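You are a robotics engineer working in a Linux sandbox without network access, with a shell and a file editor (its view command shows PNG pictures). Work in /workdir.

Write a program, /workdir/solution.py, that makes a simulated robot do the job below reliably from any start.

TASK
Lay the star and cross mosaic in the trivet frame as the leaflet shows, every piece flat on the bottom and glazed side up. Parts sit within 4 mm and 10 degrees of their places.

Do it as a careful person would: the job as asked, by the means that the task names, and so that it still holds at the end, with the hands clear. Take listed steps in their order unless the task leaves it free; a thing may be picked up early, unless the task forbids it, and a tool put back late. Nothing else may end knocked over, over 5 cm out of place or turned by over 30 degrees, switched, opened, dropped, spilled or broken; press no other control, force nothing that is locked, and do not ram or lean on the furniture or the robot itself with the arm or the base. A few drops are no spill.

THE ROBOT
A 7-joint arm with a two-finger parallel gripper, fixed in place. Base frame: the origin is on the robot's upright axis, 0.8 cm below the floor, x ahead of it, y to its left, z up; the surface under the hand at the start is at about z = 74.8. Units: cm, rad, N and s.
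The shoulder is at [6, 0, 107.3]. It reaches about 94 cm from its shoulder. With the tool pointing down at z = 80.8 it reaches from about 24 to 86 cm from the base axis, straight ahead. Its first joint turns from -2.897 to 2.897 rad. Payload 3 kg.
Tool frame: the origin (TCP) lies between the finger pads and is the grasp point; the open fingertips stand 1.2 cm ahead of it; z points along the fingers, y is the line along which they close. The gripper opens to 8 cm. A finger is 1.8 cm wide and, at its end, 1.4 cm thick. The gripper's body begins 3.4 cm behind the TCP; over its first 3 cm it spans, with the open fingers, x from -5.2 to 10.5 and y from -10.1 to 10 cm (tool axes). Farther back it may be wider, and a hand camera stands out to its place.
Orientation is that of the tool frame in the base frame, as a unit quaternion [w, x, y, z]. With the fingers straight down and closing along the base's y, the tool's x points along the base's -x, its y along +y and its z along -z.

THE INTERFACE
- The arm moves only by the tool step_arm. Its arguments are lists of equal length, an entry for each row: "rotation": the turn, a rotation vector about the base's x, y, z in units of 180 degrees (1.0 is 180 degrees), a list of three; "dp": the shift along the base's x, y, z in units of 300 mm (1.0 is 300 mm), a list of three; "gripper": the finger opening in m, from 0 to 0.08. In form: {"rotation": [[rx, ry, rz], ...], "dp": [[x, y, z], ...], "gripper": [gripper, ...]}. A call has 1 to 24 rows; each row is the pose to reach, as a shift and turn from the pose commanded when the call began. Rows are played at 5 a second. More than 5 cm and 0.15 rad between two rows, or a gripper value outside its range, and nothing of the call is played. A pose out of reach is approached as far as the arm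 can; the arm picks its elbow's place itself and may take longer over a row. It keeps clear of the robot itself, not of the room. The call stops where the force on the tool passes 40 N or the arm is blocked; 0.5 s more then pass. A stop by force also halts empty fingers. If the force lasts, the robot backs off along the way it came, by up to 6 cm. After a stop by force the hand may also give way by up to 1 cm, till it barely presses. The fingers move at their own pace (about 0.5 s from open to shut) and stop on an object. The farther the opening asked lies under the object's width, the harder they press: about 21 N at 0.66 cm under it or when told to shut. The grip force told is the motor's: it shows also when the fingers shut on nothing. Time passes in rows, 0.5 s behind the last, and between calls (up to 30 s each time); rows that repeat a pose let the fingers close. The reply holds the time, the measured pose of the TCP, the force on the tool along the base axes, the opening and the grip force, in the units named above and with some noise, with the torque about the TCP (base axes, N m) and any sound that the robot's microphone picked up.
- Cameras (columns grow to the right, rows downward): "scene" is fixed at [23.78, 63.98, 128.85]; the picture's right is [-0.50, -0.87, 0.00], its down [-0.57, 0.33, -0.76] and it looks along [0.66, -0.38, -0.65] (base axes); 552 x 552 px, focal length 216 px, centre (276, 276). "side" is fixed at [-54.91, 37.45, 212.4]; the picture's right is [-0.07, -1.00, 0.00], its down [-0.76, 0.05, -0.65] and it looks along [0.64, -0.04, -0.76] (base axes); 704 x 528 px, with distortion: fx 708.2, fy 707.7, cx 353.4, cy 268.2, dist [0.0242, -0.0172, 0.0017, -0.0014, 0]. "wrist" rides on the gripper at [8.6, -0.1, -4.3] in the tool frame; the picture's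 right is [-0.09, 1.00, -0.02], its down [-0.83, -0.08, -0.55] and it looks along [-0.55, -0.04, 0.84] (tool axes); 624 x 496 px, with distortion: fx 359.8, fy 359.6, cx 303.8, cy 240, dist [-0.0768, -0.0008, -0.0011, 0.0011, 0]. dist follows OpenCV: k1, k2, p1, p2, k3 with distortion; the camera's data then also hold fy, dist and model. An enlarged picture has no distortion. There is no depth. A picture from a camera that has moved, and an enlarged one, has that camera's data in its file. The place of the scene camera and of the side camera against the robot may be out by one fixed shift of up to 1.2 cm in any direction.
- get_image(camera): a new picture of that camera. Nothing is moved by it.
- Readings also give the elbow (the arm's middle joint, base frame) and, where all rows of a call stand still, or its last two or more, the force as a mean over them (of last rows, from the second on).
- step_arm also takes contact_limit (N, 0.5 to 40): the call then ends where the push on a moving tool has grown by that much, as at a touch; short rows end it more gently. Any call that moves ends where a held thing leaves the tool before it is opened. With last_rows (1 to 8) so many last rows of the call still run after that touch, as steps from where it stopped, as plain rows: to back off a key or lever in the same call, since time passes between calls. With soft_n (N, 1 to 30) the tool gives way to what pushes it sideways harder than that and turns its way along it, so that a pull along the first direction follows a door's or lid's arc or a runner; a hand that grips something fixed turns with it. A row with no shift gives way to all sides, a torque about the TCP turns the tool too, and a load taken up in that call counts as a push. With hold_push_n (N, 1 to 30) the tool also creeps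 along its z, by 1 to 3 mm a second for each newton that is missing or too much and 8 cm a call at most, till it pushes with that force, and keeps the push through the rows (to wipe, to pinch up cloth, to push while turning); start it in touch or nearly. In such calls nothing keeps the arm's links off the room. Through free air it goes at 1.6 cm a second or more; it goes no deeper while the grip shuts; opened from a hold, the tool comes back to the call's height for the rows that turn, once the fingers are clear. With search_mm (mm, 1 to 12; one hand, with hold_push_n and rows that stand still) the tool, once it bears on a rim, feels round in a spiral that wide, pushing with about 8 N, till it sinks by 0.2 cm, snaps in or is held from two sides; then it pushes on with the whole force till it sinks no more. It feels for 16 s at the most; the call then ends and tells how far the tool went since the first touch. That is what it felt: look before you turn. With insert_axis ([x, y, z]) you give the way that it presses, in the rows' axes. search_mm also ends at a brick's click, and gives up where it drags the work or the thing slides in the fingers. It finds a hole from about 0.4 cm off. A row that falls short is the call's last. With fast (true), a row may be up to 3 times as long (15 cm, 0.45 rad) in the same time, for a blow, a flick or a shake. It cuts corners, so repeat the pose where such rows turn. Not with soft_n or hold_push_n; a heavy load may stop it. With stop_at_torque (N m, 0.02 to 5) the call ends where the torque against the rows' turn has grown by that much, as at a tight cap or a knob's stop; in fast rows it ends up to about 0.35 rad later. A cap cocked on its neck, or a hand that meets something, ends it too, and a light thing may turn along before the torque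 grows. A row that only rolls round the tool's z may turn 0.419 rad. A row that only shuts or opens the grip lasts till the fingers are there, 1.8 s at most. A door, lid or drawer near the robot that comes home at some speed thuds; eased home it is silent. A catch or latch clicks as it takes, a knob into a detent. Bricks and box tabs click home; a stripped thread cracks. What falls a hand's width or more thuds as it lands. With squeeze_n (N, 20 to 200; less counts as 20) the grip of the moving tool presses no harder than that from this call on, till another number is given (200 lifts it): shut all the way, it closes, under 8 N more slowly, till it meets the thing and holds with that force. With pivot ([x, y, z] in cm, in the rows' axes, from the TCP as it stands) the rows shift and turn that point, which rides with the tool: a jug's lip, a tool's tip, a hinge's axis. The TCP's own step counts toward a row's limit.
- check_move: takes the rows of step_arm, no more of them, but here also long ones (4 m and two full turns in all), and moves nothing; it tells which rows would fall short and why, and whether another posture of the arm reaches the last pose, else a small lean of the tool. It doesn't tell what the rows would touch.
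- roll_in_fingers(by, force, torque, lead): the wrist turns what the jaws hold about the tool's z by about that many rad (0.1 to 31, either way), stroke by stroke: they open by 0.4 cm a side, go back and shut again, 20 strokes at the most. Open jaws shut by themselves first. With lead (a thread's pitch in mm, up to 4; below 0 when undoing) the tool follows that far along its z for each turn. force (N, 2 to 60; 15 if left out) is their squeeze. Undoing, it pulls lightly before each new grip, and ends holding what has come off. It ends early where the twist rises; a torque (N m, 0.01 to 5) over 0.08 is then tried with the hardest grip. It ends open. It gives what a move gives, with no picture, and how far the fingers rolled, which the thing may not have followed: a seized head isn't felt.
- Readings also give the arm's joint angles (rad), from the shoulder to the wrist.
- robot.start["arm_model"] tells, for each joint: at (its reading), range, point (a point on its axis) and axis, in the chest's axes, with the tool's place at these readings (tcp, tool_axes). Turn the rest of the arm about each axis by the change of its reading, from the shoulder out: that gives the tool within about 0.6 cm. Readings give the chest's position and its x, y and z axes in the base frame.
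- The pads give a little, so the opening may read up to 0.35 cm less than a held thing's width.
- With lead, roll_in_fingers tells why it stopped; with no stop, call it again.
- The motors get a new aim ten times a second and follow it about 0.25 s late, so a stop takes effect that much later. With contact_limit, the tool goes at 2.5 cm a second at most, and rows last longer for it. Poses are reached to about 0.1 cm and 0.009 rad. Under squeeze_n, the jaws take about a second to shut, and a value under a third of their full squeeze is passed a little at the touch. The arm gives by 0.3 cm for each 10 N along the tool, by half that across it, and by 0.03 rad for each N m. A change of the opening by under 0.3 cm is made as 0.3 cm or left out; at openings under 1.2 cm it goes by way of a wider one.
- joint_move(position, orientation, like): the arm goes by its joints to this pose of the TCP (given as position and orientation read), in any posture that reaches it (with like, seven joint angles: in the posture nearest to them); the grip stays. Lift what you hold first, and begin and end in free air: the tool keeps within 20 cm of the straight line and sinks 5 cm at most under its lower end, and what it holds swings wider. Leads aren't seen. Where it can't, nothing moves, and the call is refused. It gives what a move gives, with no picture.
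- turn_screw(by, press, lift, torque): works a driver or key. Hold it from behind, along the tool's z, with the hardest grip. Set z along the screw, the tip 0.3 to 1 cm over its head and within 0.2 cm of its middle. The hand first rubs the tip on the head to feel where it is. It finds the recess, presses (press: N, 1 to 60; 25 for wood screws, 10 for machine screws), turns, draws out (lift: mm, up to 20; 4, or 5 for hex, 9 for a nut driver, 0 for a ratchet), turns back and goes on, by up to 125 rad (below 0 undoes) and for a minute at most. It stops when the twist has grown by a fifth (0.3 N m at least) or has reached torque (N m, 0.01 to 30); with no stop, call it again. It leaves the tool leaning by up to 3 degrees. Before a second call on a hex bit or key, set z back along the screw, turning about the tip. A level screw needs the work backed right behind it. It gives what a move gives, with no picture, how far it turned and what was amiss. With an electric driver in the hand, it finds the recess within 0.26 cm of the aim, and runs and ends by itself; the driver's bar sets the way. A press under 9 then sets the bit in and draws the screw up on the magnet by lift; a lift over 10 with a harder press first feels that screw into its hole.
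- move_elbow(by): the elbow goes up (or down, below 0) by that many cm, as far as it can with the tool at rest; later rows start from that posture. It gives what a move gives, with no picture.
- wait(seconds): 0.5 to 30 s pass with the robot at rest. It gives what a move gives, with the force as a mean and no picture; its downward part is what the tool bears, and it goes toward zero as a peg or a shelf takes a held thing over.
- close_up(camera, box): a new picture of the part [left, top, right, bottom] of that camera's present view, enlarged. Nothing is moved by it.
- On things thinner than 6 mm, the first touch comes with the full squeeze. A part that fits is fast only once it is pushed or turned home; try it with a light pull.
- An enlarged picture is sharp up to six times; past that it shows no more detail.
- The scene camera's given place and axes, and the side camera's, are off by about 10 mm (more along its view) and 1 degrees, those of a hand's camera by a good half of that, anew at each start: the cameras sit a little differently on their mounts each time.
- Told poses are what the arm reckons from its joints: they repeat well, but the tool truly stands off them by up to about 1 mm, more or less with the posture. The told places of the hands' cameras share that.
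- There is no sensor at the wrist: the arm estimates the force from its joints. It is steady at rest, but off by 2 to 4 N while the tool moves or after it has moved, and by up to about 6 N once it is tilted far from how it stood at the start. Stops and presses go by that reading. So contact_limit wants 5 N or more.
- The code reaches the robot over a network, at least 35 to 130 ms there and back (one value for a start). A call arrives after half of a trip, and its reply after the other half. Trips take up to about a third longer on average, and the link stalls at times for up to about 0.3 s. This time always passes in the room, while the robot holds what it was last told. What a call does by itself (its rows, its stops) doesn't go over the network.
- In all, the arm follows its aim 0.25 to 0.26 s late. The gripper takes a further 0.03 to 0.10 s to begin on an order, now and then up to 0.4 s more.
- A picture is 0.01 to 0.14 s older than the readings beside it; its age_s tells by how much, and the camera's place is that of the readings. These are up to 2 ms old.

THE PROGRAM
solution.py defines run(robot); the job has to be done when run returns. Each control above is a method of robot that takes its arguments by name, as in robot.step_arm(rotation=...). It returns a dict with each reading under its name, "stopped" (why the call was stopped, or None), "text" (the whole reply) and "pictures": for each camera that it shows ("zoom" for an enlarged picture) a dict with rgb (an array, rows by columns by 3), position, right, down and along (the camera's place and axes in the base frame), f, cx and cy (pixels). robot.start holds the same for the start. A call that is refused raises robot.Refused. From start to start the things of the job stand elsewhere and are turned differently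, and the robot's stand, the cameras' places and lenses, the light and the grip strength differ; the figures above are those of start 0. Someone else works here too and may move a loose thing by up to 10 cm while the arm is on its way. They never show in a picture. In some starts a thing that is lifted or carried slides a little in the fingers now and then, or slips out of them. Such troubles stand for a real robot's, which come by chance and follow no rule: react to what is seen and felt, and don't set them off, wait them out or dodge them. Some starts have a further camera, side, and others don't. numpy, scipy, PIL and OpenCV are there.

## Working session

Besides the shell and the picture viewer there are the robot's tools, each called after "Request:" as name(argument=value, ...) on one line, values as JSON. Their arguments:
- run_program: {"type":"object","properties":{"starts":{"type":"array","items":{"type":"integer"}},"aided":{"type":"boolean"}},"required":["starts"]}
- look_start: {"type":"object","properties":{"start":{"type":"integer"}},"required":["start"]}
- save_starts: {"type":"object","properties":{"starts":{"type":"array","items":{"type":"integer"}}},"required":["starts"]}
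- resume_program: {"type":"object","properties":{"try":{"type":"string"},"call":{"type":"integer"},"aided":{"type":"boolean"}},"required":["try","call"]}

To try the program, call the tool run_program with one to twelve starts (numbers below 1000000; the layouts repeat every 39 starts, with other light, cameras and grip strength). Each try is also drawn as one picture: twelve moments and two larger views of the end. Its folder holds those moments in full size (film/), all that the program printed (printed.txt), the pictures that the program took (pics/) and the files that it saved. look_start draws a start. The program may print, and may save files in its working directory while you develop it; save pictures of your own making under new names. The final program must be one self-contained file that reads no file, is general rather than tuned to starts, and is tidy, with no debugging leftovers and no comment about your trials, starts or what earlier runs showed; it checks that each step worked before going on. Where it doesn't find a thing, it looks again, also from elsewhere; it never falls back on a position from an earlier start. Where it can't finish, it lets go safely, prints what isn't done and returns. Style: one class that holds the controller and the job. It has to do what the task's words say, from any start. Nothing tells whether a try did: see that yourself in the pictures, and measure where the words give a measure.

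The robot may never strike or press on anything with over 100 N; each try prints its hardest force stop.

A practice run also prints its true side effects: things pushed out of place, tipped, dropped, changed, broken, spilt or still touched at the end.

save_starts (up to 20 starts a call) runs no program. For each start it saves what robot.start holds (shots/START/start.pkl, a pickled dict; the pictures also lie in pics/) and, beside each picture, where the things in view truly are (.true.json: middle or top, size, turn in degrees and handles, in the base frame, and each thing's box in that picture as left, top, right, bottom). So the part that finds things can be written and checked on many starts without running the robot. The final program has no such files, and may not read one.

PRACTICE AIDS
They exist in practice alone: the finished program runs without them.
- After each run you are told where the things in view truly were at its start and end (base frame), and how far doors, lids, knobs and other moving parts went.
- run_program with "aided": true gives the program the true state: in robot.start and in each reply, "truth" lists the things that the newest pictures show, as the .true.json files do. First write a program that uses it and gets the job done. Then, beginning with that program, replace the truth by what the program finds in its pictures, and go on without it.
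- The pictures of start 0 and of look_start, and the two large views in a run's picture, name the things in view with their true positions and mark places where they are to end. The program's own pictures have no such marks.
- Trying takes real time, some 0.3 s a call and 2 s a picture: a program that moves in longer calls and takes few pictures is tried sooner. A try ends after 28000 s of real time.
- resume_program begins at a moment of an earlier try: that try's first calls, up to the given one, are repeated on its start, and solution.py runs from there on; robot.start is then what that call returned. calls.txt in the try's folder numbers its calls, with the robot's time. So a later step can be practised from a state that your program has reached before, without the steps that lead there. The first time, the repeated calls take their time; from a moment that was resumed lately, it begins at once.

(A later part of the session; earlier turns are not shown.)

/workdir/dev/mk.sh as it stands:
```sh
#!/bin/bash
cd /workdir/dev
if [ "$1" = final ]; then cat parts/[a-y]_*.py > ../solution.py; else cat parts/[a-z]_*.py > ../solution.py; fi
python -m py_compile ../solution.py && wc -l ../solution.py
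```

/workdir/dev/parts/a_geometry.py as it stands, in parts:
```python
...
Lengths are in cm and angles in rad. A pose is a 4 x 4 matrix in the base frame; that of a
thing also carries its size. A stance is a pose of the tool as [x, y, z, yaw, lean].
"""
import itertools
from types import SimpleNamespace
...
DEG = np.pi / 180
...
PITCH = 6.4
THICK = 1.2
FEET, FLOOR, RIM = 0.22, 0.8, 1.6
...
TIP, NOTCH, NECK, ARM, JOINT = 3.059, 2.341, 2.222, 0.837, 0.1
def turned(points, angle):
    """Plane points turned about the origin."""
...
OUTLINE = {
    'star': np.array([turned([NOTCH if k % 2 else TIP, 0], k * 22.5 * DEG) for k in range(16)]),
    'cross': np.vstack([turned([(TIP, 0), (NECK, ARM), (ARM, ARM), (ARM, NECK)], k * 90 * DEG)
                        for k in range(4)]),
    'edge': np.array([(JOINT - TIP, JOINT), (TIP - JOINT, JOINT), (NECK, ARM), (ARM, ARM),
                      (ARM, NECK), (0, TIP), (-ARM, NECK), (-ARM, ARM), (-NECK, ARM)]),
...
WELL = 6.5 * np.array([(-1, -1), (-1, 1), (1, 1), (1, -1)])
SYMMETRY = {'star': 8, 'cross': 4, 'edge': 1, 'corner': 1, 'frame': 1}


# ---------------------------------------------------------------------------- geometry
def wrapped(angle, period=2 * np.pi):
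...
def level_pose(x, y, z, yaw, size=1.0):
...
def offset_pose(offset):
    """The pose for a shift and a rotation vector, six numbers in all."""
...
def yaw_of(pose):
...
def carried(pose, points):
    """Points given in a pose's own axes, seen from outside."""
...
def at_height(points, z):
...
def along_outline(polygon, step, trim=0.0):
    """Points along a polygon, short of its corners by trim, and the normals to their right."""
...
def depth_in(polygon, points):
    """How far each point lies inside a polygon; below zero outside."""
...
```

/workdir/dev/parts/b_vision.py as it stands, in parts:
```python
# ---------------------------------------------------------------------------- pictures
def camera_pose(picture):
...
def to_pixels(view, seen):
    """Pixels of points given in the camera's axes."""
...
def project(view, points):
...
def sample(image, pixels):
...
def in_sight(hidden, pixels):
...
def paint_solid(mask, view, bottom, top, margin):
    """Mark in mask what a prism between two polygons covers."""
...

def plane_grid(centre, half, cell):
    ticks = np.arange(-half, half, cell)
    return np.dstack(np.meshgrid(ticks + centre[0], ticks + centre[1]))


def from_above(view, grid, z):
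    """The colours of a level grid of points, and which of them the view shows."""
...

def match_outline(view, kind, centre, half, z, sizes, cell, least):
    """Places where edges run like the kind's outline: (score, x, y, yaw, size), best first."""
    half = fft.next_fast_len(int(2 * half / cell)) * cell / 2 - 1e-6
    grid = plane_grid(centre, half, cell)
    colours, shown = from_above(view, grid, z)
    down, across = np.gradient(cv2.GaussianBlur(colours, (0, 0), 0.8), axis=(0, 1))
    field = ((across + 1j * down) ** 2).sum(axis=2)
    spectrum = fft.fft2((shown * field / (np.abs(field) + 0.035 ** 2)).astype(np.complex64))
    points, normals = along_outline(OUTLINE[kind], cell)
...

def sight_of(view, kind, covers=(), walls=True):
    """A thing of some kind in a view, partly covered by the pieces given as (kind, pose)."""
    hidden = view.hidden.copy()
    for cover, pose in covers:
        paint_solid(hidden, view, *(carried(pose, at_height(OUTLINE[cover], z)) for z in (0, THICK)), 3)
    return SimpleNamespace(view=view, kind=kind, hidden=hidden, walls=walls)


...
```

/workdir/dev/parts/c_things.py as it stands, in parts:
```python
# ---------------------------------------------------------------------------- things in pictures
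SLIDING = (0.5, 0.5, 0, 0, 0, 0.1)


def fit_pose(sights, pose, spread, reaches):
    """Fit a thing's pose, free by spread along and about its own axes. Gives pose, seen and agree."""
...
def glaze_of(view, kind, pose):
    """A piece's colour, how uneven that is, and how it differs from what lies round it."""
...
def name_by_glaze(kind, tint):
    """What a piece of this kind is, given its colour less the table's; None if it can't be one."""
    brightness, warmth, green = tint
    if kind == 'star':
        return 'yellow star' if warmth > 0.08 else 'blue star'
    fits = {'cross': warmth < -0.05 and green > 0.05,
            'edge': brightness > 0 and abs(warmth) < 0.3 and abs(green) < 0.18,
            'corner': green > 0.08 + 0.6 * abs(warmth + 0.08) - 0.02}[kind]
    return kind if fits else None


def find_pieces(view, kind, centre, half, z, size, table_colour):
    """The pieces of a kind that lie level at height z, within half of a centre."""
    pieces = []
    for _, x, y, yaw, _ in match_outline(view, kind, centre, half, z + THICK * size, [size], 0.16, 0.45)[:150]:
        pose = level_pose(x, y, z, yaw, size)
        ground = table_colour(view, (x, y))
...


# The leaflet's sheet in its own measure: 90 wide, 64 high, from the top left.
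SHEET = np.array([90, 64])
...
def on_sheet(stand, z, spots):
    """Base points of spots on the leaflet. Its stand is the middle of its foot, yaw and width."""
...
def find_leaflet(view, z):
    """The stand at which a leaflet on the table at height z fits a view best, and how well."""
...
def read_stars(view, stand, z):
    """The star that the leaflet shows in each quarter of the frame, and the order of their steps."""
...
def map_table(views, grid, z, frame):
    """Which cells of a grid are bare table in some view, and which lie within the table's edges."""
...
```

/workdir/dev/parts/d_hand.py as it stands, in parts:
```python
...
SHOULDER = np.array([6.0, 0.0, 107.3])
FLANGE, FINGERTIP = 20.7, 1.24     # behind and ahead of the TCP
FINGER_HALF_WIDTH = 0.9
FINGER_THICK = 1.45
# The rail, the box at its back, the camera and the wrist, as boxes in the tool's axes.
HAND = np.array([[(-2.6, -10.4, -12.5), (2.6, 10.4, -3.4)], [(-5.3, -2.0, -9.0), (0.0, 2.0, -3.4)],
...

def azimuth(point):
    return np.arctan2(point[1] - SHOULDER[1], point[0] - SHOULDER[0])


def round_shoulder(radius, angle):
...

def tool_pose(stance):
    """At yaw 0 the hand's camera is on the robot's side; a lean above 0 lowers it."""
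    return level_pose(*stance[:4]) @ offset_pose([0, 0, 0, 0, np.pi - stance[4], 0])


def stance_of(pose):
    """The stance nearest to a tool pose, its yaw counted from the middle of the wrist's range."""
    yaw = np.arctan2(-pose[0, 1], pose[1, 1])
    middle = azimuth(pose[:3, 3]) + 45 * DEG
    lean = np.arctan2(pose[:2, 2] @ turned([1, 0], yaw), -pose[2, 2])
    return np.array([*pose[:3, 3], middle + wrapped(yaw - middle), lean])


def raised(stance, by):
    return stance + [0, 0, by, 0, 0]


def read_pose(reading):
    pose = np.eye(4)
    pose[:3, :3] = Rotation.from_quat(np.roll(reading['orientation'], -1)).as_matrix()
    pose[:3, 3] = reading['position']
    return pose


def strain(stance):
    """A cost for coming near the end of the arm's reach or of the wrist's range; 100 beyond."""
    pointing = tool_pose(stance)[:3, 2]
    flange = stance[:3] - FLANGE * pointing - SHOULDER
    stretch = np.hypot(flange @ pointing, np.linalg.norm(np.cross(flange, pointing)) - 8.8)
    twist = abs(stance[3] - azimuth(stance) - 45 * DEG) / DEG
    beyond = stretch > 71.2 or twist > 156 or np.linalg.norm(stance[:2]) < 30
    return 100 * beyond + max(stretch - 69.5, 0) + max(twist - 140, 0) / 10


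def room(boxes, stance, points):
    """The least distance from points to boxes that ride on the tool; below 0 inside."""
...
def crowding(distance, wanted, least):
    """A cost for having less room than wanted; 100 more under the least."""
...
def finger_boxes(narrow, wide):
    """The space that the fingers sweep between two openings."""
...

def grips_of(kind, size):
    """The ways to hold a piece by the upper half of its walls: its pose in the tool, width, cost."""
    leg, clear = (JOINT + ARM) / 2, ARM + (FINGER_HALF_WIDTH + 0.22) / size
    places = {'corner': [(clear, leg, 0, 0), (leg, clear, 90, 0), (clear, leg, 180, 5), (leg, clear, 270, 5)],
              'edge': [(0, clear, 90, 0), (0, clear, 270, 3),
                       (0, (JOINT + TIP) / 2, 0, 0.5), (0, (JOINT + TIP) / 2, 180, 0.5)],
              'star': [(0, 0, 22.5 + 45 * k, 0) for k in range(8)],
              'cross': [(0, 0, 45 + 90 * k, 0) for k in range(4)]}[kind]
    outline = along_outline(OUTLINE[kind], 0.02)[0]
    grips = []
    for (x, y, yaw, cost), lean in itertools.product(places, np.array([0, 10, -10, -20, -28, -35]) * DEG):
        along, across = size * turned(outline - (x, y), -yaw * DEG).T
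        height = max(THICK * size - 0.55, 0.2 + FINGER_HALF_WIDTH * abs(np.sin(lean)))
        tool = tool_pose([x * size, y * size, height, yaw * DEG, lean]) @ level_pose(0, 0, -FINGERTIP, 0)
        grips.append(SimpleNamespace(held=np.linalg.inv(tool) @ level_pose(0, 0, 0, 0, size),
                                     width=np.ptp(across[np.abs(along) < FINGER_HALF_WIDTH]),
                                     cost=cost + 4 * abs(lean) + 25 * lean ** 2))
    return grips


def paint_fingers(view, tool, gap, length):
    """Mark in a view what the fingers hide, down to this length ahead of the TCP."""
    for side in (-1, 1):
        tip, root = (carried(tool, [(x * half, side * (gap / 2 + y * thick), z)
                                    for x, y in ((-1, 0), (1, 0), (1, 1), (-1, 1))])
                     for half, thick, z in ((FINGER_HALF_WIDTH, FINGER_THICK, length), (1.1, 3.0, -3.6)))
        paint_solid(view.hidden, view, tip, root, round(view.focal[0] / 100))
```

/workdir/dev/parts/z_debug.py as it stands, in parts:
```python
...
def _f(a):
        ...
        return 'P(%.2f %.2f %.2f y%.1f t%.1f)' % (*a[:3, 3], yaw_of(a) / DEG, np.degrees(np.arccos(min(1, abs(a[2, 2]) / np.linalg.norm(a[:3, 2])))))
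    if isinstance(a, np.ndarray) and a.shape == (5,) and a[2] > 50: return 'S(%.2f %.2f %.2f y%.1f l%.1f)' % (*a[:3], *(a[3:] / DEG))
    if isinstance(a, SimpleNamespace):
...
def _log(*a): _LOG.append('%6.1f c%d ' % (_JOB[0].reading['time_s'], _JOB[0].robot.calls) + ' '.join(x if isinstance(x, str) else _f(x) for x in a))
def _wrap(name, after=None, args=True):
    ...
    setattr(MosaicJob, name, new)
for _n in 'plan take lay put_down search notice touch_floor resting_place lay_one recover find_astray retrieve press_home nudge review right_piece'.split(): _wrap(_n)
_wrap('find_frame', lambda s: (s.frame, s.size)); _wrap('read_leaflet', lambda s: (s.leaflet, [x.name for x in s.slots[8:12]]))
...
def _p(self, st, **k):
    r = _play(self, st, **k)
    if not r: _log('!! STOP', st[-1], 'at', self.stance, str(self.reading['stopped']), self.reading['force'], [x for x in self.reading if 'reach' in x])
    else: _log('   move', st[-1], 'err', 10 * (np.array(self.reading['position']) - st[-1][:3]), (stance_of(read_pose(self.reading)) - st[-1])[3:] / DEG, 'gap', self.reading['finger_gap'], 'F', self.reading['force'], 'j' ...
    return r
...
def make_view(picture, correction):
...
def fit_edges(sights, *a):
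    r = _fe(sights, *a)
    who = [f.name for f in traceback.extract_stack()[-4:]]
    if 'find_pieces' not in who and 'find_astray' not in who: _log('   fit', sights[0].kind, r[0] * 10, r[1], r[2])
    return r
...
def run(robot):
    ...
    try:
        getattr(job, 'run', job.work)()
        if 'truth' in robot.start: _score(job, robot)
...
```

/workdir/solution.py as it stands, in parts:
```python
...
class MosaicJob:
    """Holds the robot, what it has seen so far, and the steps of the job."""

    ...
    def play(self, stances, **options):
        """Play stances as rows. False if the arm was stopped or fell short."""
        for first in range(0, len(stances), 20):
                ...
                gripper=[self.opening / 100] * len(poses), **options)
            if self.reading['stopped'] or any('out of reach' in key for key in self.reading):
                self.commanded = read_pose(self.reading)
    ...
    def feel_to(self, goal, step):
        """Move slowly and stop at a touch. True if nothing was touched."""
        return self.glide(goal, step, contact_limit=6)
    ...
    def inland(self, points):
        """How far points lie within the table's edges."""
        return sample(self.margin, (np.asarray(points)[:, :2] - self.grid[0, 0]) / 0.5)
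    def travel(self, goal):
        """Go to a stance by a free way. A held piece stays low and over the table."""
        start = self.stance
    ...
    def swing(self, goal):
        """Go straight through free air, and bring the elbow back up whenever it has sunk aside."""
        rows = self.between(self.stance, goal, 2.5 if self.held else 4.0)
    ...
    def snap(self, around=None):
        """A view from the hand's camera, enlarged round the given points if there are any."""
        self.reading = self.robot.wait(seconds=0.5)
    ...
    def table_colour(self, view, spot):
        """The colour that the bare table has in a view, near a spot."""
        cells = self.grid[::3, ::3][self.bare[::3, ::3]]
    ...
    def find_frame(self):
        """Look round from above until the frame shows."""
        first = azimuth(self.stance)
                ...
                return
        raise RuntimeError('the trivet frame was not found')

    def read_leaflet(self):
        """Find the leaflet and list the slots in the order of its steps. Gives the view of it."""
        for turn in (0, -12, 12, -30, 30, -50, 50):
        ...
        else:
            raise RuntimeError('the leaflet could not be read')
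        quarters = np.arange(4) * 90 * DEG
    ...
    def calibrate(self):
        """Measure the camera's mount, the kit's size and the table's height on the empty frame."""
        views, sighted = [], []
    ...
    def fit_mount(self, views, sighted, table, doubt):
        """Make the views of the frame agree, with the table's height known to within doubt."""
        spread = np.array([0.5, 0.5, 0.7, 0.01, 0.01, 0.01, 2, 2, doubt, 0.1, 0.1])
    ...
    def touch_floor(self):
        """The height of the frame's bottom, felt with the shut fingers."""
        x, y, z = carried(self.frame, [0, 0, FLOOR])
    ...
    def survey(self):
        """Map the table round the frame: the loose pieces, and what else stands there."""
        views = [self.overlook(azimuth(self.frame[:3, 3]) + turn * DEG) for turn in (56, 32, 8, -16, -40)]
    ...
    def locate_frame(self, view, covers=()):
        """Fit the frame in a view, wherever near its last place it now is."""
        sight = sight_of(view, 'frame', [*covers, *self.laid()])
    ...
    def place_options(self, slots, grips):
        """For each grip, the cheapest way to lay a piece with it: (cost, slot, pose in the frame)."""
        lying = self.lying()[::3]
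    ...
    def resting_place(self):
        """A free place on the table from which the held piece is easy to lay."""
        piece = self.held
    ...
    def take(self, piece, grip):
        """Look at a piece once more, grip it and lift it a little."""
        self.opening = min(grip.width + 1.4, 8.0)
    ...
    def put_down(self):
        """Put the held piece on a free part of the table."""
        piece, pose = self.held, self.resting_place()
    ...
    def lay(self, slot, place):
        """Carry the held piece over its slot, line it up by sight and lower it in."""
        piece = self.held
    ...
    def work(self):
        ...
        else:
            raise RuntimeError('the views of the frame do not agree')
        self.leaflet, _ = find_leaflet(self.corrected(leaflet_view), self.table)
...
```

```bash
cd /workdir && mkdir -p dev/old && cp -r dev/parts dev/old/v1 && python - <<'E'
p='dev/parts/a_geometry.py'; s=open(p).read()
s=s.replace("[x, y, z, yaw, lean].","[x, y, z, yaw, lean, roll].")
s=s.replace("""'frame': 1}
""","""'frame': 1}
MIDDLE = {'star': (0, 0), 'cross': (0, 0), 'edge': (0, 1.1), 'corner': (1.0, 1.0)}
""")
s=s.rstrip('\n')+'''


def ring_of(kind, pose, z=0.0):
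    """The corners of a thing's outline, at a height over its underside."""
    return carried(pose, at_height(OUTLINE[kind], z))


def middle_of(kind, pose):
    return carried(pose, [*MIDDLE[kind], THICK])


def apart(kind, pose, other):
    """How far the farthest corner of a thing moves between two poses."""
    return np.linalg.norm(ring_of(kind, pose, THICK) - ring_of(kind, other, THICK), axis=1).max()


def plane_grid(centre, half, cell):
    ticks = np.arange(-half, half, cell)
    return np.dstack(np.meshgrid(ticks + centre[0], ticks + centre[1]))


@functools.cache
def top_of(kind):
    """Points all over a thing's upper side, in its own axes."""
    cells = plane_grid((0, 0), 15, 0.75).reshape(-1, 2)
    points = np.vstack([along_outline(OUTLINE[kind], 0.3)[0], cells[depth_in(OUTLINE[kind], cells) > 0.2]])
    if kind != 'frame':
        return at_height(points, THICK)
    return np.vstack([at_height(points, np.where(depth_in(WELL, points) > 0, FLOOR, RIM)),
                      at_height(along_outline(WELL, 0.3)[0], RIM)])


'''
s=s.replace("import itertools","import functools\nimport itertools")
open(p,'w').write(s)

p='dev/parts/b_vision.py'; s=open(p).read()
s=s.replace('''def plane_grid(centre, half, cell):
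    ticks = np.arange(-half, half, cell)
    return np.dstack(np.meshgrid(ticks + centre[0], ticks + centre[1]))


''','')
a=s.index('def match_outline'); b=s.index('def sight_of')
s=s[:a]+'''def match_outline(view, kind, centre, half, shapes, cell, least):
    """Poses round a point at which the kind's top would have the edges in a view, best first.

    Each shape is a pose that sizes and tilts the thing.
    """
    half = fft.next_fast_len(int(2 * half / cell)) * cell / 2 - 1e-6
    grid = plane_grid(centre, half, cell)
    colours, shown = from_above(view, grid, centre[2])
    down, across = np.gradient(cv2.GaussianBlur(colours, (0, 0), 0.8), axis=(0, 1))
    field = ((across + 1j * down) ** 2).sum(axis=2)
    spectrum = fft.fft2((shown * field / (np.abs(field) + 0.035 ** 2)).astype(np.complex64))
    points, normals = along_outline(OUTLINE[kind], cell)
    if kind == 'frame':
        points, normals = map(np.vstack, zip((points, normals), along_outline(WELL, 2 * cell)))
    middle = points.mean(axis=0)
    period = 2 * np.pi / SYMMETRY[kind]
    turns = int(np.ceil(period * np.linalg.norm(points - middle, axis=1).mean() / (1.6 * cell)))
    trials = [shape @ level_pose(0, 0, 0, turn * period / turns) for shape in shapes for turn in range(turns)]
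    best = np.zeros(shown.shape, np.float32)
    winner = np.zeros(shown.shape, int)
    for index, trial in enumerate(trials):
        columns, rows = np.round((middle - points) @ trial[:2, :2].T / cell).astype(int).T
        facing = normals @ np.linalg.inv(trial[:2, :2]) @ [1, -1j]
        stencil = np.zeros(shown.shape, np.complex64)
        np.add.at(stencil, (rows, columns), (facing / np.abs(facing)) ** 2 / len(points))
        score = fft.ifft2(spectrum * fft.fft2(stencil)).real
        winner[score > best] = index
        np.maximum(best, score, out=best)
    peaks = np.argwhere((best == ndimage.maximum_filter(best, 5)) & (best > least))
    from_top = level_pose(*-middle, -(RIM if kind == 'frame' else THICK), 0)
    return [level_pose(*grid[peak], centre[2], 0) @ trials[winner[peak]] @ from_top
            for peak in sorted(map(tuple, peaks), key=lambda peak: -best[peak])]


def sized(sizes):
    return [level_pose(0, 0, 0, 0, size) for size in sizes]


'''+s[b:]
s=s.replace("paint_solid(hidden, view, *(carried(pose, at_height(OUTLINE[cover], z)) for z in (0, THICK)), 3)","paint_solid(hidden, view, ring_of(cover, pose), ring_of(cover, pose, THICK), 3)")
open(p,'w').write(s)

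p='dev/parts/c_things.py'; s=open(p).read()
s=s.replace("SLIDING = (0.5, 0.5, 0, 0, 0, 0.1)\n","SLIDING = (0.5, 0.5, 0, 0, 0, 0.1)\nTUMBLING = (0.5, 0.5, 0.5, 0.2, 0.2, 0.15)\n")
a=s.index('def find_pieces'); b=s.index("# The leaflet's sheet")
s=s[:a]+'''def piece_at(view, kind, pose, ground):
    """The piece that a view shows at a pose, if its colour fits; vivid tells how sure its name is."""
    tint = glaze_of(view, kind, pose)[0] - ground
    name = name_by_glaze(kind, tint)
    return name and SimpleNamespace(kind=kind, name=name, pose=pose, vivid=abs(tint[1] - 0.08), grip=None)


def find_pieces(view, kind, centre, half, size, table_colour):
    """The pieces of a kind that lie flat on the table, within half of a point on it."""
    pieces = []
    for pose in match_outline(view, kind, centre + [0, 0, THICK * size], half, sized([size]), 0.16, 0.45)[:150]:
        ground = table_colour(view, pose[:2, 3])
        if piece_at(view, kind, pose, ground):
            pose, seen, agree = fit_pose([sight_of(view, kind)], pose, SLIDING, (0.3, 0.2, 0.15))
            _, uneven, contrast = glaze_of(view, kind, pose)
            if seen > 0.85 and agree > (0.7 if contrast > 2 * uneven + 0.08 else 0.88):
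                pieces.append(piece_at(view, kind, pose, ground))
    return [piece for piece in pieces if piece]


def find_tumbled(views, kind, centre, half, size, table_colour):
    """The pieces of a kind round a point, at any height and tilt, best first. The first view is a steep one."""
    shapes = sized([size])
    shapes += [offset_pose([0, 0, 0, *turned([35 * DEG, 0], axis * DEG), 0]) @ shapes[0] for axis in (0, 45, 90, 135)]
    ground = table_colour(views[0], centre[:2])
    sights = [sight_of(view, kind, walls=False) for view in views]
    matches = [pose for pose in match_outline(views[0], kind, centre, half, shapes, 0.14, 0.4)[:200]
               if piece_at(views[0], kind, pose, ground)]
    found = []
    for match in matches[:12]:
        top = middle_of(kind, match)
        mirror = np.diag([1, 1, -1, 1])
        other_way = level_pose(*top, 0) @ mirror @ level_pose(*-top, 0) @ match @ level_pose(0, 0, 2 * THICK, 0) @ mirror
        ray = (views[0].pose[:3, 3] - top) / (views[0].pose[2, 3] - top[2])
        fits = [fit_pose(sights, level_pose(*(rise * ray), 0) @ pose, TUMBLING, (0.45, 0.35, 0.25, 0.15))
                for rise in (-1, 0, 1) for pose in (match, other_way)[:1 + (apart(kind, match, other_way) > 0.1)]]
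        pose, seen, agree = fit_pose(sights, max(fits, key=lambda fit: fit[2])[0], TUMBLING, (0.4, 0.25, 0.15, 0.1))
        if seen > 0.6 and agree > 0.72:
            found.append((agree, piece_at(views[0], kind, pose, ground)))
    return [piece for _, piece in sorted(found, key=lambda fit: -fit[0]) if piece]


'''+s[b:]
open(p,'w').write(s)

p='dev/parts/d_hand.py'; s=open(p).read()
a=s.index('# The rail'); b=s.index('def azimuth')
s=s[:a]+'''# The rail, the box at its back, the camera, the wrist and the fingers, as boxes in the tool's axes.
HAND = np.array([[(-2.6, -10.4, -12.5), (2.6, 10.4, -3.4)], [(-5.3, -2.0, -9.0), (0.0, 2.0, -3.4)],
                 [(0.0, -2.8, -10.0), (11.6, 2.8, -3.2)], [(-7.5, -8.0, -30.0), (6.0, 8.0, -10.0)],
                 [(-1.0, -2.5, -3.4), (1.0, 2.5, FINGERTIP)]])
BODY = HAND[:3]
BODY_CORNERS = np.array([corner for box in BODY for corner in itertools.product(*box.T)])


'''+s[b:]
a=s.index('def tool_pose'); b=s.index('def read_pose')
s=s[:a]+'''def tool_pose(stance):
    """At yaw 0 the hand's camera is on the robot's side; a lean above 0 lowers it."""
    pose = level_pose(*stance[:3], 0)
    pose[:3, :3] = Rotation.from_euler('ZXY', [stance[3], stance[5], np.pi - stance[4]]).as_matrix()
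    return pose


def stance_of(pose):
    """The stance for a tool pose, its yaw counted from the middle of the wrist's range."""
    middle = azimuth(pose[:3, 3]) + 45 * DEG
    yaw = middle + wrapped(np.arctan2(-pose[0, 1], pose[1, 1]) - middle)
    return np.array([*pose[:3, 3], yaw, np.arctan2(-pose[2, 0], -pose[2, 2]), np.arcsin(pose[2, 1])])


def stance_with(spot, point, angles):
    """The stance with these angles that brings a spot of the tool to a point."""
    return np.r_[point - carried(tool_pose(np.r_[0, 0, 0, angles]), spot), angles]


def holding(pose, grip):
    """The stance at which a piece in this grip has the given pose."""
    return stance_of(pose @ np.linalg.inv(grip.held))


def raised(stance, by):
    return stance + [0, 0, by, 0, 0, 0]


'''+s[b:]
s=s.replace("twist > 156","twist > 160")
a=s.index('def grips_of'); b=s.index('def paint_fingers')
s=s[:a]+'''def grips_of(kind, size):
    """The ways to hold a piece by the upper half of its walls: its pose in the tool, width, cost."""
    leg = (JOINT + ARM) / 2
    # A place, the tool's yaw, a cost, and the way in which the fingers keep off the piece's other arm.
    places = {'corner': [((ARM, leg), 0, 0, (1, 0)), ((leg, ARM), 90, 0, (0, 1)),
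                         ((ARM, leg), 180, 5, (1, 0)), ((leg, ARM), 270, 5, (0, 1))],
              'edge': [((0, ARM), 90, 0, (0, 1)), ((0, ARM), 270, 3, (0, 1)),
                       ((0, (JOINT + TIP) / 2), 0, 0.5, (0, 0)), ((0, (JOINT + TIP) / 2), 180, 0.5, (0, 0))],
              'star': [((0, 0), 22.5 + 45 * k, 0, (0, 0)) for k in range(8)],
              'cross': [((0, 0), 45 + 90 * k, 0, (0, 0)) for k in range(4)]}[kind]
    outline = along_outline(OUTLINE[kind], 0.02)[0] * size
    grips = []
    for (place, yaw, cost, way), lean in itertools.product(places, np.array([0, 10, 25, -10, -20, -28, -35]) * DEG):
        height = max(THICK * size - 0.55, 0.22 + FINGER_HALF_WIDTH * abs(np.sin(lean)))
        over_arm = max(lean * (turned([1, 0], yaw * DEG) @ way), 0)
        off = 0.22 + FINGER_HALF_WIDTH / np.cos(over_arm) + (THICK * size - height) * np.tan(over_arm)
        spot = np.multiply(place, size) + np.multiply(way, off)
        along, across = turned(outline - spot, -yaw * DEG).T
        tool = tool_pose(stance_with([0, 0, FINGERTIP], np.r_[spot, height], [yaw * DEG, lean, 0]))
        grips.append(SimpleNamespace(held=np.linalg.inv(tool) @ level_pose(0, 0, 0, 0, size),
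                                     width=np.ptp(across[np.abs(along) < FINGER_HALF_WIDTH]),
                                     cost=cost + 4 * abs(lean) + 25 * lean ** 2))
    return grips


'''+s[b:]
open(p,'w').write(s)
E
cat > dev/parts/e_job.py <<'E'
# ---------------------------------------------------------------------------- the job
CARRY = 3.3     # height of a carried piece over the table, in the kit's measure
SNUG = 0.2      # a laid piece is slid home if a corner of it is farther off than this
ALLOWED = 0.4


class MosaicJob:
    """Holds the robot, what it has seen so far, and the steps of the job."""

    def __init__(self, robot):
        self.robot = robot
        self.reading = robot.start
        self.commanded = read_pose(robot.start)
        self.stance = stance_of(self.commanded)
        self.opening = 0.0
        self.mishaps = np.zeros((0, 6))     # stances at which something went wrong
        self.mount = np.linalg.inv(self.commanded) @ camera_pose(robot.start['pictures']['wrist'])
        self.correction = np.eye(4)
        self.table = SHOULDER[2] - 33       # a first guess: the height of the robot's own plate
        self.size = 1.0
        self.frame = None
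        self.leaflet = None
        self.grid = plane_grid(SHOULDER, 110, 0.5)
        self.bare = self.margin = None
        self.standing = np.zeros((0, 3))
        self.loose = []
        self.slots = []
        self.held = None

    # ------------------------------------------------------------------ moving
    def play(self, stances, **options):
        """Play stances as rows. False if the arm was stopped or fell short."""
        for first in range(0, len(stances), 20):
            poses = [tool_pose(stance) for stance in stances[first:first + 20]]
            self.reading = self.robot.step_arm(
                rotation=[(Rotation.from_matrix(p[:3, :3] @ self.commanded[:3, :3].T).as_rotvec() / np.pi).tolist()
                          for p in poses],
                dp=[((p[:3, 3] - self.commanded[:3, 3]) / 30).tolist() for p in poses],
                gripper=[self.opening / 100] * len(poses), **options)
            if self.reading['stopped'] or any('out of reach' in key for key in self.reading):
                self.commanded = read_pose(self.reading)
                self.stance = stance_of(self.commanded)
                return False
            self.commanded = poses[-1]
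        self.stance = np.array(stances[-1])
        return True

    @staticmethod
    def between(start, goal, step):
        way = goal - start
        rows = int(max(np.linalg.norm(way[:3]) / step, np.linalg.norm(way[3:]) / 0.115)) + 1
        return list(np.linspace(start, goal, rows + 1)[1:])

    def glide(self, goal, step=3.5, **options):
        return self.play(self.between(self.stance, goal, step), **options)

    def feel_to(self, goal, step):
        """Move slowly and stop at a touch. True if nothing was touched."""
        return self.glide(goal, step, contact_limit=6)

    def set_fingers(self, opening):
        self.opening = float(np.clip(opening, 0, 8))
        self.play([self.stance] * 2)
        return self.reading['finger_gap']

    def settle(self):
        """Let the arm come to rest, and keep the reckoned pose from drifting off the measured one."""
        self.reading = self.robot.wait(seconds=0.5)
        off = np.linalg.inv(self.commanded) @ read_pose(self.reading)
        self.commanded = self.commanded @ offset_pose(
            0.25 * np.r_[off[:3, 3], Rotation.from_matrix(off[:3, :3]).as_rotvec()])

    def note_mishap(self, stance):
        self.mishaps = np.vstack([self.mishaps, stance])

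    def risk(self, stance):
        """A cost for a stance that is hard to reach, has failed before or is near what stands on the table."""
        near = self.standing[np.linalg.norm(self.standing[:, :2] - stance[:2], axis=1) < 28]
        unlike = np.linalg.norm((self.mishaps - stance) / [3, 3, 20, 0.3, 0.15, 0.15], axis=1)
        return strain(stance) + crowding(room(HAND, stance, near), 2.5, 0.6) + 4 * np.exp(-unlike ** 2).sum() ** 2

    def inland(self, points):
        """How far points lie within the table's edges."""
        return sample(self.margin, (np.asarray(points)[:, :2] - self.grid[0, 0]) / 0.5)

    def travel(self, goal):
        """Go to a stance by a free way. A held piece stays low and over the table."""
        start = self.stance
        higher = max(start[2], goal[2])
        levels = [higher, higher + 5] if self.held else self.table + np.array([9, 14, 21, 35])
        spots = [start[:2], goal[:2], (start[:2] + goal[:2]) / 2]
        spots += [round_shoulder(radius, azimuth(spot)) for spot in spots for radius in (70, 62, 54, 46)]
        unavoidable = max(self.risk(start), self.risk(goal))
        best = None
        for z, spot in itertools.product(levels, [None] + spots):
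            turn = [] if spot is None else [np.r_[spot, z, start[3:]], np.r_[spot, z, goal[3:]]]
            way = [start, np.r_[start[:2], z, start[3:]], *turn, np.r_[goal[:2], z, goal[3:]], goal]
            if spot is None and not self.held:
                way = [start, raised(start, max(z - start[2], 0)), raised(goal, max(z - goal[2], 0)), goal]
            cost = (np.linalg.norm(np.diff(way, axis=0)[:, :3], axis=1).sum() / 20 + 0.3 * len(turn)
                    + (z - higher if self.held else 0))
            if best and cost >= best[0]:
                continue
            rows = [row for a, b in zip(way, way[1:]) for row in self.between(a, b, 2.0)]
            cost += max(max(map(self.risk, rows)) - unavoidable, 0)
            if self.held:
                cost += 2 * max(min(6, *self.inland([start, goal])) - self.inland(rows).min(), 0)
            if not best or cost < best[0]:
                best = cost, way
        return all(self.swing(stance) for stance in best[1][1:] if np.abs(stance - self.stance).max() > 1e-3)

    def swing(self, goal):
        """Go straight through free air, and bring the elbow back up whenever it has sunk aside."""
        rows = self.between(self.stance, goal, 2.0 if self.held else 4.0)
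        for stretch in np.array_split(rows, len(rows) // 15 + 1):
            arrived = self.play(stretch)
            if self.reading['stopped']:
                return False
            wrist = carried(self.commanded, [0, 0, -FLANGE])
            if not arrived or abs(turned(self.reading['elbow'][:2] - SHOULDER[:2], -azimuth(wrist))[1]) > 7:
                self.reading = self.robot.move_elbow(by=20)
            if not arrived and not self.glide(stretch[-1], 2.0):
                self.note_mishap(stretch[-1])
                return False
        return True

    # ------------------------------------------------------------------ looking
    def snap(self, around=None):
        """A view from the hand's camera, enlarged round the given points if there are any."""
        self.settle()
        if around is None:
            picture = self.robot.get_image(camera='wrist')['pictures']['wrist']
        else:
            whole = make_view(self.robot.start['pictures']['wrist'], self.correction)
            whole.pose = read_pose(self.reading) @ self.mount @ self.correction
            pixels, extent = project(whole, around), np.array(whole.hidden.shape[::-1])
            half = extent / 2 * np.clip((np.ptp(pixels, axis=0) / extent).max() + 0.1, 0.2, 1)
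            middle = np.clip((pixels.min(axis=0) + pixels.max(axis=0)) / 2, half, extent - half)
            box = np.r_[middle - half, middle + half].round().astype(int).tolist()
            picture = self.robot.close_up(camera='wrist', box=box)['pictures']['zoom']
        view = make_view(picture, self.correction)
        view.tool, view.gap = view.told @ np.linalg.inv(self.mount), self.reading['finger_gap']
        return self.corrected(view)

    def corrected(self, view):
        view.pose = view.told @ self.correction
        view.hidden[:] = 0
        paint_fingers(view, view.tool, view.gap, 0.6 if self.held else FINGERTIP)
        return view

    def aimed(self, point, yaw, lean, distance):
        """The stance from which the hand's camera shows a point well clear of the fingers."""
        return stance_with(carried(self.mount, [0, -0.1 * distance, distance]), point, [yaw, lean, 0])

    def overlook(self, angle, radius, lean):
        self.opening = 0.0
        self.travel(np.r_[round_shoulder(radius, angle), self.table + 35, angle, lean, 0])
        return self.snap()

    def look_at(self, point, distance, unlike=None):
        """View a point as steeply as the arm can, but from well aside of another view if one is given."""
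        def cost(stance):
            eye = (tool_pose(stance) @ self.mount)[:3, 3]
            alike = max(0.5 * distance - np.linalg.norm(eye - unlike.pose[:3, 3]), 0) if unlike else 0
            return self.risk(stance) + 10 * stance[4] + abs(stance[3] - self.stance[3]) + 2 * alike

        self.opening = 0.0
        self.travel(min((self.aimed(point, self.stance[3] + turn * DEG, lean * DEG, distance)
                         for turn in range(-300, 301, 30) for lean in (-36, -26, -16, -6, 4)), key=cost))
        return self.snap()

    def table_colour(self, view, spot):
        """The colour that the bare table has in a view, near a spot."""
        cells = self.grid[::3, ::3][self.bare[::3, ::3]]
        pixels = project(view, at_height(cells[np.argsort(np.linalg.norm(cells - spot, axis=1))[:300]], self.table))
        pixels = pixels[in_sight(view.hidden, pixels)][:150]
        return np.median(sample(view.colours, pixels) if len(pixels) else view.colours[::9, ::9].reshape(-1, 3), axis=0)

    # ------------------------------------------------------------------ getting to know the table
    def find_frame(self):
        """Look round from above until the frame shows."""
        first = azimuth(self.stance)
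        toward_front = -1 if first > 30 * DEG else 1
        angles = [first + toward_front * turn * DEG for turn in (0, 25, 50, 75, -25, 100, -50, 125, -75, 150)]
        for radius, angle in itertools.product((60, 48), [a for a in angles if abs(a) < 125 * DEG]):
            view = self.overlook(angle, radius, -17 * DEG)
            for pose in match_outline(view, 'frame', np.r_[round_shoulder(radius, angle), self.table + RIM], 45,
                                      sized(np.arange(0.86, 1.17, 0.05)), 0.4, 0.66):
                self.frame, self.size = pose, pose[2, 2]
                return
        raise RuntimeError('the trivet frame was not found')

    def read_leaflet(self):
        """Find the leaflet and list the slots in the order of its steps. Gives the view of it."""
        for turn in (0, -12, 12, -30, 30, -50, 50):
            view = self.overlook(azimuth(self.frame[:3, 3]) + turn * DEG, 52, 28 * DEG)
            self.leaflet, likeness = find_leaflet(view, self.table)
            stars, steps = read_stars(view, self.leaflet, self.table)
            if (likeness > 0.68 and set(steps) == {'blue star', 'yellow star'}
                    and all(list(stars.values()).count(name) == 2 for name in steps)):
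                break
        else:
            raise RuntimeError('the leaflet could not be read')
        quarters = np.arange(4) * 90 * DEG
        places = [('corner', turned([-PITCH, -PITCH], yaw), yaw) for yaw in quarters]
        places += [('edge', turned([0, -PITCH], yaw), yaw) for yaw in quarters]
        places += [(name, np.multiply(quarter, PITCH / 2), 0)
                   for name in steps for quarter in stars if stars[quarter] == name]
        places += [('cross', (0, 0), 0)]
        self.slots = [SimpleNamespace(name=name, kind=name.split()[-1], place=level_pose(*spot, FLOOR, yaw),
                                      lies=None, slid=0) for name, spot, yaw in places]
        self.standing = self.leaflet_points()
        return view

    def leaflet_points(self):
        spots = np.dstack(np.meshgrid(np.linspace(0, SHEET[0], 31), np.linspace(0, SHEET[1], 22))).reshape(-1, 2)
        return on_sheet(self.leaflet, self.table, spots) + at_height(turned([0, -0.5], self.leaflet[2]), 0)

    def sight_frame(self, turn, lean, distance):
        """A view of the empty frame with the pixels of its corners; None if it doesn't show."""
        centre = self.frame[:3, 3] + [0, 0, RIM]
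        stances = [self.aimed(centre, azimuth(centre) + turn * DEG, tilt * DEG, distance + more)
                   for more in (0, 4, 8) for tilt in (lean, 0, -30)]
        self.travel(min(stances, key=lambda stance: max(self.risk(stance), 0.5)))
        view = self.snap()
        for pose in match_outline(view, 'frame', centre, 26, sized(self.size * np.arange(0.88, 1.13, 0.03)), 0.3, 0.45)[:2]:
            pose, seen, agree = fit_pose([sight_of(view, 'frame')], pose, (1, 1, 1, 0.03, 0.03, 0.1),
                                         (0.7, 0.5, 0.3, 0.2, 0.2))
            if seen > 0.6 and agree > 0.8:
                view.corners = project(view, ring_of('frame', pose, RIM))
                return view
        return None

    def calibrate(self):
        """Measure the camera's mount, the kit's size and the table's height on the empty frame."""
        views = [self.sight_frame(*how) for how in ((-85, 0, 21), (-20, -25, 29), (160, -20, 21), (100, 0, 24))]
        views = [view for view in views if view]
        if len(views) < 3 or not self.fit_mount(views, self.table, 1.5):
            return False
        table = self.touch_floor() - FLOOR * self.size
        last = self.sight_frame(40, 0, 15)
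        return abs(table - self.table) < 0.6 and bool(last) and self.fit_mount(views + [last], table, 0.002)

    def fit_mount(self, views, table, doubt):
        """Make the views of the frame agree, with the table's height known to within doubt."""
        spread = np.array([0.5, 0.5, 0.7, 0.01, 0.01, 0.01, 2, 2, doubt, 0.1, 0.1])
        guess = np.r_[np.zeros(6), self.frame[:2, 3], table, yaw_of(self.frame), self.size]

        def misses(scaled):
            numbers = guess + scaled * spread
            corners = ring_of('frame', level_pose(*numbers[6:]), RIM)
            return np.array([to_pixels(view, carried(np.linalg.inv(view.told @ offset_pose(numbers)), corners))
                             - view.corners for view in views])

        best = least_squares(lambda scaled: np.r_[misses(scaled).ravel(), 0.5 * scaled], np.zeros(len(guess))).x
        if np.abs(misses(best)).mean(axis=(1, 2)).max() > 1.2:
            return False
        found = guess + best * spread
        self.correction, self.frame = offset_pose(found), level_pose(*found[6:])
        self.table, self.size = found[8], found[10]
        return True

    def touch_floor(self):
        """The height of the frame's bottom, felt with the shut fingers."""
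        point = carried(self.frame, [0, 0, FLOOR]) + [0, 0, FINGERTIP]
        touch = min((np.r_[point, azimuth(point) + turn * DEG, 0, 0] for turn in (40, 10, 70, -20)), key=self.risk)
        if not self.travel(raised(touch, 4)):
            return np.inf
        if self.feel_to(raised(touch, 0.7), 0.3):
            self.feel_to(raised(touch, -0.9), 0.06)
        height = self.reading['position'][2] - FINGERTIP
        self.glide(raised(touch, 8))
        return height

    def sweep(self, radius, lean, turns):
        """Views from above along an arc round the robot, each with the point of the table under it."""
        for turn in turns:
            angle = azimuth(self.frame[:3, 3]) + turn * DEG
            yield self.overlook(angle, radius, lean * DEG), np.r_[round_shoulder(radius, angle), self.table]

    def survey(self):
        """Map the table round the frame: the loose pieces, and what else stands there."""
        views = [*self.sweep(48, -30, (-22, 12, 46)), *self.sweep(64, -19, (56, 32, 8, -16, -40))]
        self.bare, top = map_table([view for view, _ in views], self.grid, self.table, self.frame)
        self.margin = 0.5 * ndimage.distance_transform_edt(top).astype(np.float32)
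        for view, centre in views:
            self.notice(view, centre, 36)
        other = top & ~self.bare
        other[other] = cKDTree(np.vstack([self.lying(), self.leaflet_points()])[:, :2]).query(self.grid[other])[0] > 3
        labels, _ = ndimage.label(ndimage.binary_opening(other, np.ones((4, 4))))
        large = (np.bincount(labels.ravel()) * 0.5 ** 2 > 60)[labels]
        rim = (labels > 0) & ~ndimage.binary_erosion(labels > 0)
        self.standing = np.vstack([self.leaflet_points()]
                                  + [at_height(self.grid[rim & large][::3], self.table + z) for z in (2, 6, 10)])

    def prepare(self):
        self.find_frame()
        leaflet_view = self.read_leaflet()
        for _ in range(4):
            if self.calibrate():
                break
            self.find_frame()
        else:
            raise RuntimeError('the views of the frame do not agree')
        self.leaflet, _ = find_leaflet(self.corrected(leaflet_view), self.table)
        for _ in range(3):
            before = self.frame
            self.standing = self.leaflet_points()
            self.survey()
            self.view_frame()
            if apart('frame', self.frame, before) < 1:
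                break

    # ------------------------------------------------------------------ keeping track of things
    def laid(self, without=None):
        return [(slot.kind, self.frame @ slot.lies) for slot in self.slots
                if slot.lies is not None and slot is not without]

    def empty_slots(self, name=None):
        return [slot for slot in self.slots if slot.lies is None and name in (None, slot.name)]

    def lying(self, without=None, near=None):
        """Points on top of the frame and the pieces, but for one piece or slot."""
        things = [(piece.kind, piece.pose) for piece in self.loose if piece is not without]
        points = np.vstack([carried(pose, top_of(kind))
                            for kind, pose in things + self.laid(without) + [('frame', self.frame)]])
        return points if near is None else points[np.linalg.norm(points[:, :2] - near[:2], axis=1) < 15]

    def astray(self, piece):
        """Whether a loose piece lies on anything but the table."""
        return np.abs(ring_of(piece.kind, piece.pose)[:, 2] - self.table).max() > 0.3

    def forget(self, piece):
        self.loose = [other for other in self.loose if other is not piece]

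    def replace(self, olds, piece):
        """Put a newly seen piece in the place of older sightings, keeping the surest name."""
        for old in olds:
            self.forget(old)
            if old.kind == piece.kind and old.vivid > piece.vivid:
                piece.name, piece.vivid = old.name, old.vivid
        self.loose.append(piece)

    def printed(self, piece):
        """Whether what looks like a piece is a part of the leaflet."""
        across, behind = turned(ring_of(piece.kind, piece.pose)[:, :2] - self.leaflet[:2], -self.leaflet[2]).T
        return np.any((behind > -0.5) & (np.abs(across) < self.leaflet[3] / 2 + behind / 2))

    def notice(self, view, centre, half):
        """Add the loose pieces that a view shows flat on the table round a point of it."""
        def overlap(piece, kind, pose):
            points, normals = along_outline(OUTLINE[piece.kind], 0.8)
            core = carried(np.linalg.inv(pose) @ piece.pose, at_height(points - 0.3 * normals, 0))
            return depth_in(OUTLINE[kind], core).max() > 0

        taken = [('frame', self.frame)] + [(piece.kind, piece.pose) for piece in self.loose if self.astray(piece)]
        for kind in MIDDLE:
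            for piece in find_pieces(view, kind, np.r_[centre[:2], self.table], half, self.size, self.table_colour):
                if not self.printed(piece) and not any(overlap(piece, *thing) for thing in taken):
                    self.replace([old for old in self.loose if overlap(piece, old.kind, old.pose)], piece)
                    taken.append((kind, piece.pose))

    def notice_tumbled(self, views, kind, centre):
        """Add the loose pieces of a kind that two views show round a point, however they lie."""
        taken = [middle_of(*thing) for thing in self.laid()]
        for piece in find_tumbled(views, kind, np.r_[centre[:2], self.table + 2.2 * self.size], 12, self.size,
                                  self.table_colour):
            middle, heights = middle_of(kind, piece.pose), ring_of(kind, piece.pose)[:, 2] - self.table
            if (-0.3 < heights.min() < 2.6 and not self.printed(piece)
                    and all(np.linalg.norm(middle - other) > 0.8 for other in taken)):
                if not self.astray(piece):
                    piece.pose = level_pose(*piece.pose[:2, 3], self.table, yaw_of(piece.pose), self.size)
                self.replace([old for old in self.loose if old.kind == kind
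                              and np.linalg.norm(middle_of(kind, old.pose) - middle) < 1.2], piece)
                taken.append(middle)

    def locate_frame(self, view, covers=()):
        """Fit the frame in a view, wherever near its last place it now is."""
        free = (0.5, 0.5, 0.03, 0, 0, 0.05)
        pose, seen, agree = fit_pose([sight_of(view, 'frame', [*covers, *self.laid()])], self.frame, free,
                                     (0.4, 0.25, 0.15, 0.1))
        if agree > 0.65 and seen > 0.08:
            self.frame = pose
            return True
        for match in match_outline(view, 'frame', carried(self.frame, [0, 0, RIM]), 30, sized([self.size]), 0.25, 0.4)[:3]:
            pose, seen, agree = fit_pose([sight_of(view, 'frame', covers)], match, free, (0.5, 0.3, 0.15, 0.1))
            if agree > 0.65 and seen > 0.5 and abs(wrapped(yaw_of(pose) - yaw_of(self.frame))) < 45 * DEG:
                self.frame = pose
                return True
        return False

    def view_frame(self):
        """A steep view of the whole frame, which is found anew if it was moved."""
        view = None
        for distance in (25, 36, 36, 40):
            before = self.frame
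            view = self.look_at(carried(before, [0, 0, RIM]), distance, unlike=view)
            if self.locate_frame(view):
                if distance > 25 or apart('frame', self.frame, before) > 3:
                    view = self.look_at(carried(self.frame, [0, 0, RIM]), 25)
                    self.locate_frame(view)
                return view
        raise RuntimeError('the trivet frame is no longer seen')

    def inspect(self, slot, views):
        """Note how a piece lies in a slot, if the views show that slot. Two views also tell if it is flat."""
        nominal = self.frame @ slot.place
        sights = [sight_of(view, slot.kind, walls=False) for view in views]
        pose, seen, agree = max((fit_pose(sights, nominal, SLIDING if len(views) == 1 else TUMBLING, reaches)
                                 for reaches in ((0.2, 0.15, 0.1), (0.45, 0.3, 0.2, 0.1))), key=lambda fit: fit[2])
        flat = np.abs(ring_of(slot.kind, pose)[:, 2] - nominal[2, 3]).max() < 0.25
        if seen > 0.45 * (3 - len(views)):
            there = agree > 0.7 and flat and apart(slot.kind, pose, nominal) < 0.7
            slot.lies = (np.linalg.inv(self.frame) @ level_pose(*pose[:2, 3], nominal[2, 3], yaw_of(pose), self.size)
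                         if there else None)

    def review(self, kinds=()):
        """Check every slot from two sides, and look for the pieces that are missing from them."""
        views = [self.view_frame()]
        views.append(self.look_at(carried(self.frame, [0, 0, RIM]), 22, unlike=views[0]))
        kinds = set(kinds)
        for slot in self.slots:
            if slot.lies is not None or slot.kind in kinds:
                self.inspect(slot, views)
                if slot.lies is None:
                    kinds.add(slot.kind)
        self.notice(views[0], self.frame[:3, 3], 20)
        for kind in kinds:
            self.notice_tumbled(views, kind, self.frame[:3, 3])

    def look_for(self, kind, spot):
        """Look closely at the place where a piece was last known to be."""
        off_frame = np.linalg.norm(spot[:2] - self.frame[:2, 3])
        if off_frame < 13:
            self.review([kind])
        if off_frame > 8:
            point = np.r_[spot[:2], self.table + THICK]
            views = [self.look_at(point, 26)]
            views.append(self.look_at(point, 22, unlike=views[0]))
            self.locate_frame(views[0])
            self.notice(views[0], point, 20)
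            self.notice_tumbled(views, kind, point)

    def search(self, name):
        """Look all over the table and the frame until a piece of this name is found, loose or laid."""
        def found():
            return any(piece.name == name for piece in self.loose) or not self.empty_slots(name)

        kind = name.split()[-1]
        self.review([kind])
        for radius, lean, turns in ((70, -10, range(-42, 70, 18)), (56, -25, range(68, -50, -22)),
                                    (42, -25, range(-40, 85, 30))):
            if found():
                return
            for view, centre in self.sweep(radius, lean, turns):
                self.notice(view, centre, 32)
        spots = [carried(self.frame, [*turned([0, -11], k * 90 * DEG), 0]) for k in range(4)]
        for spot in spots + [piece.pose[:3, 3] for piece in self.loose]:
            if not found():
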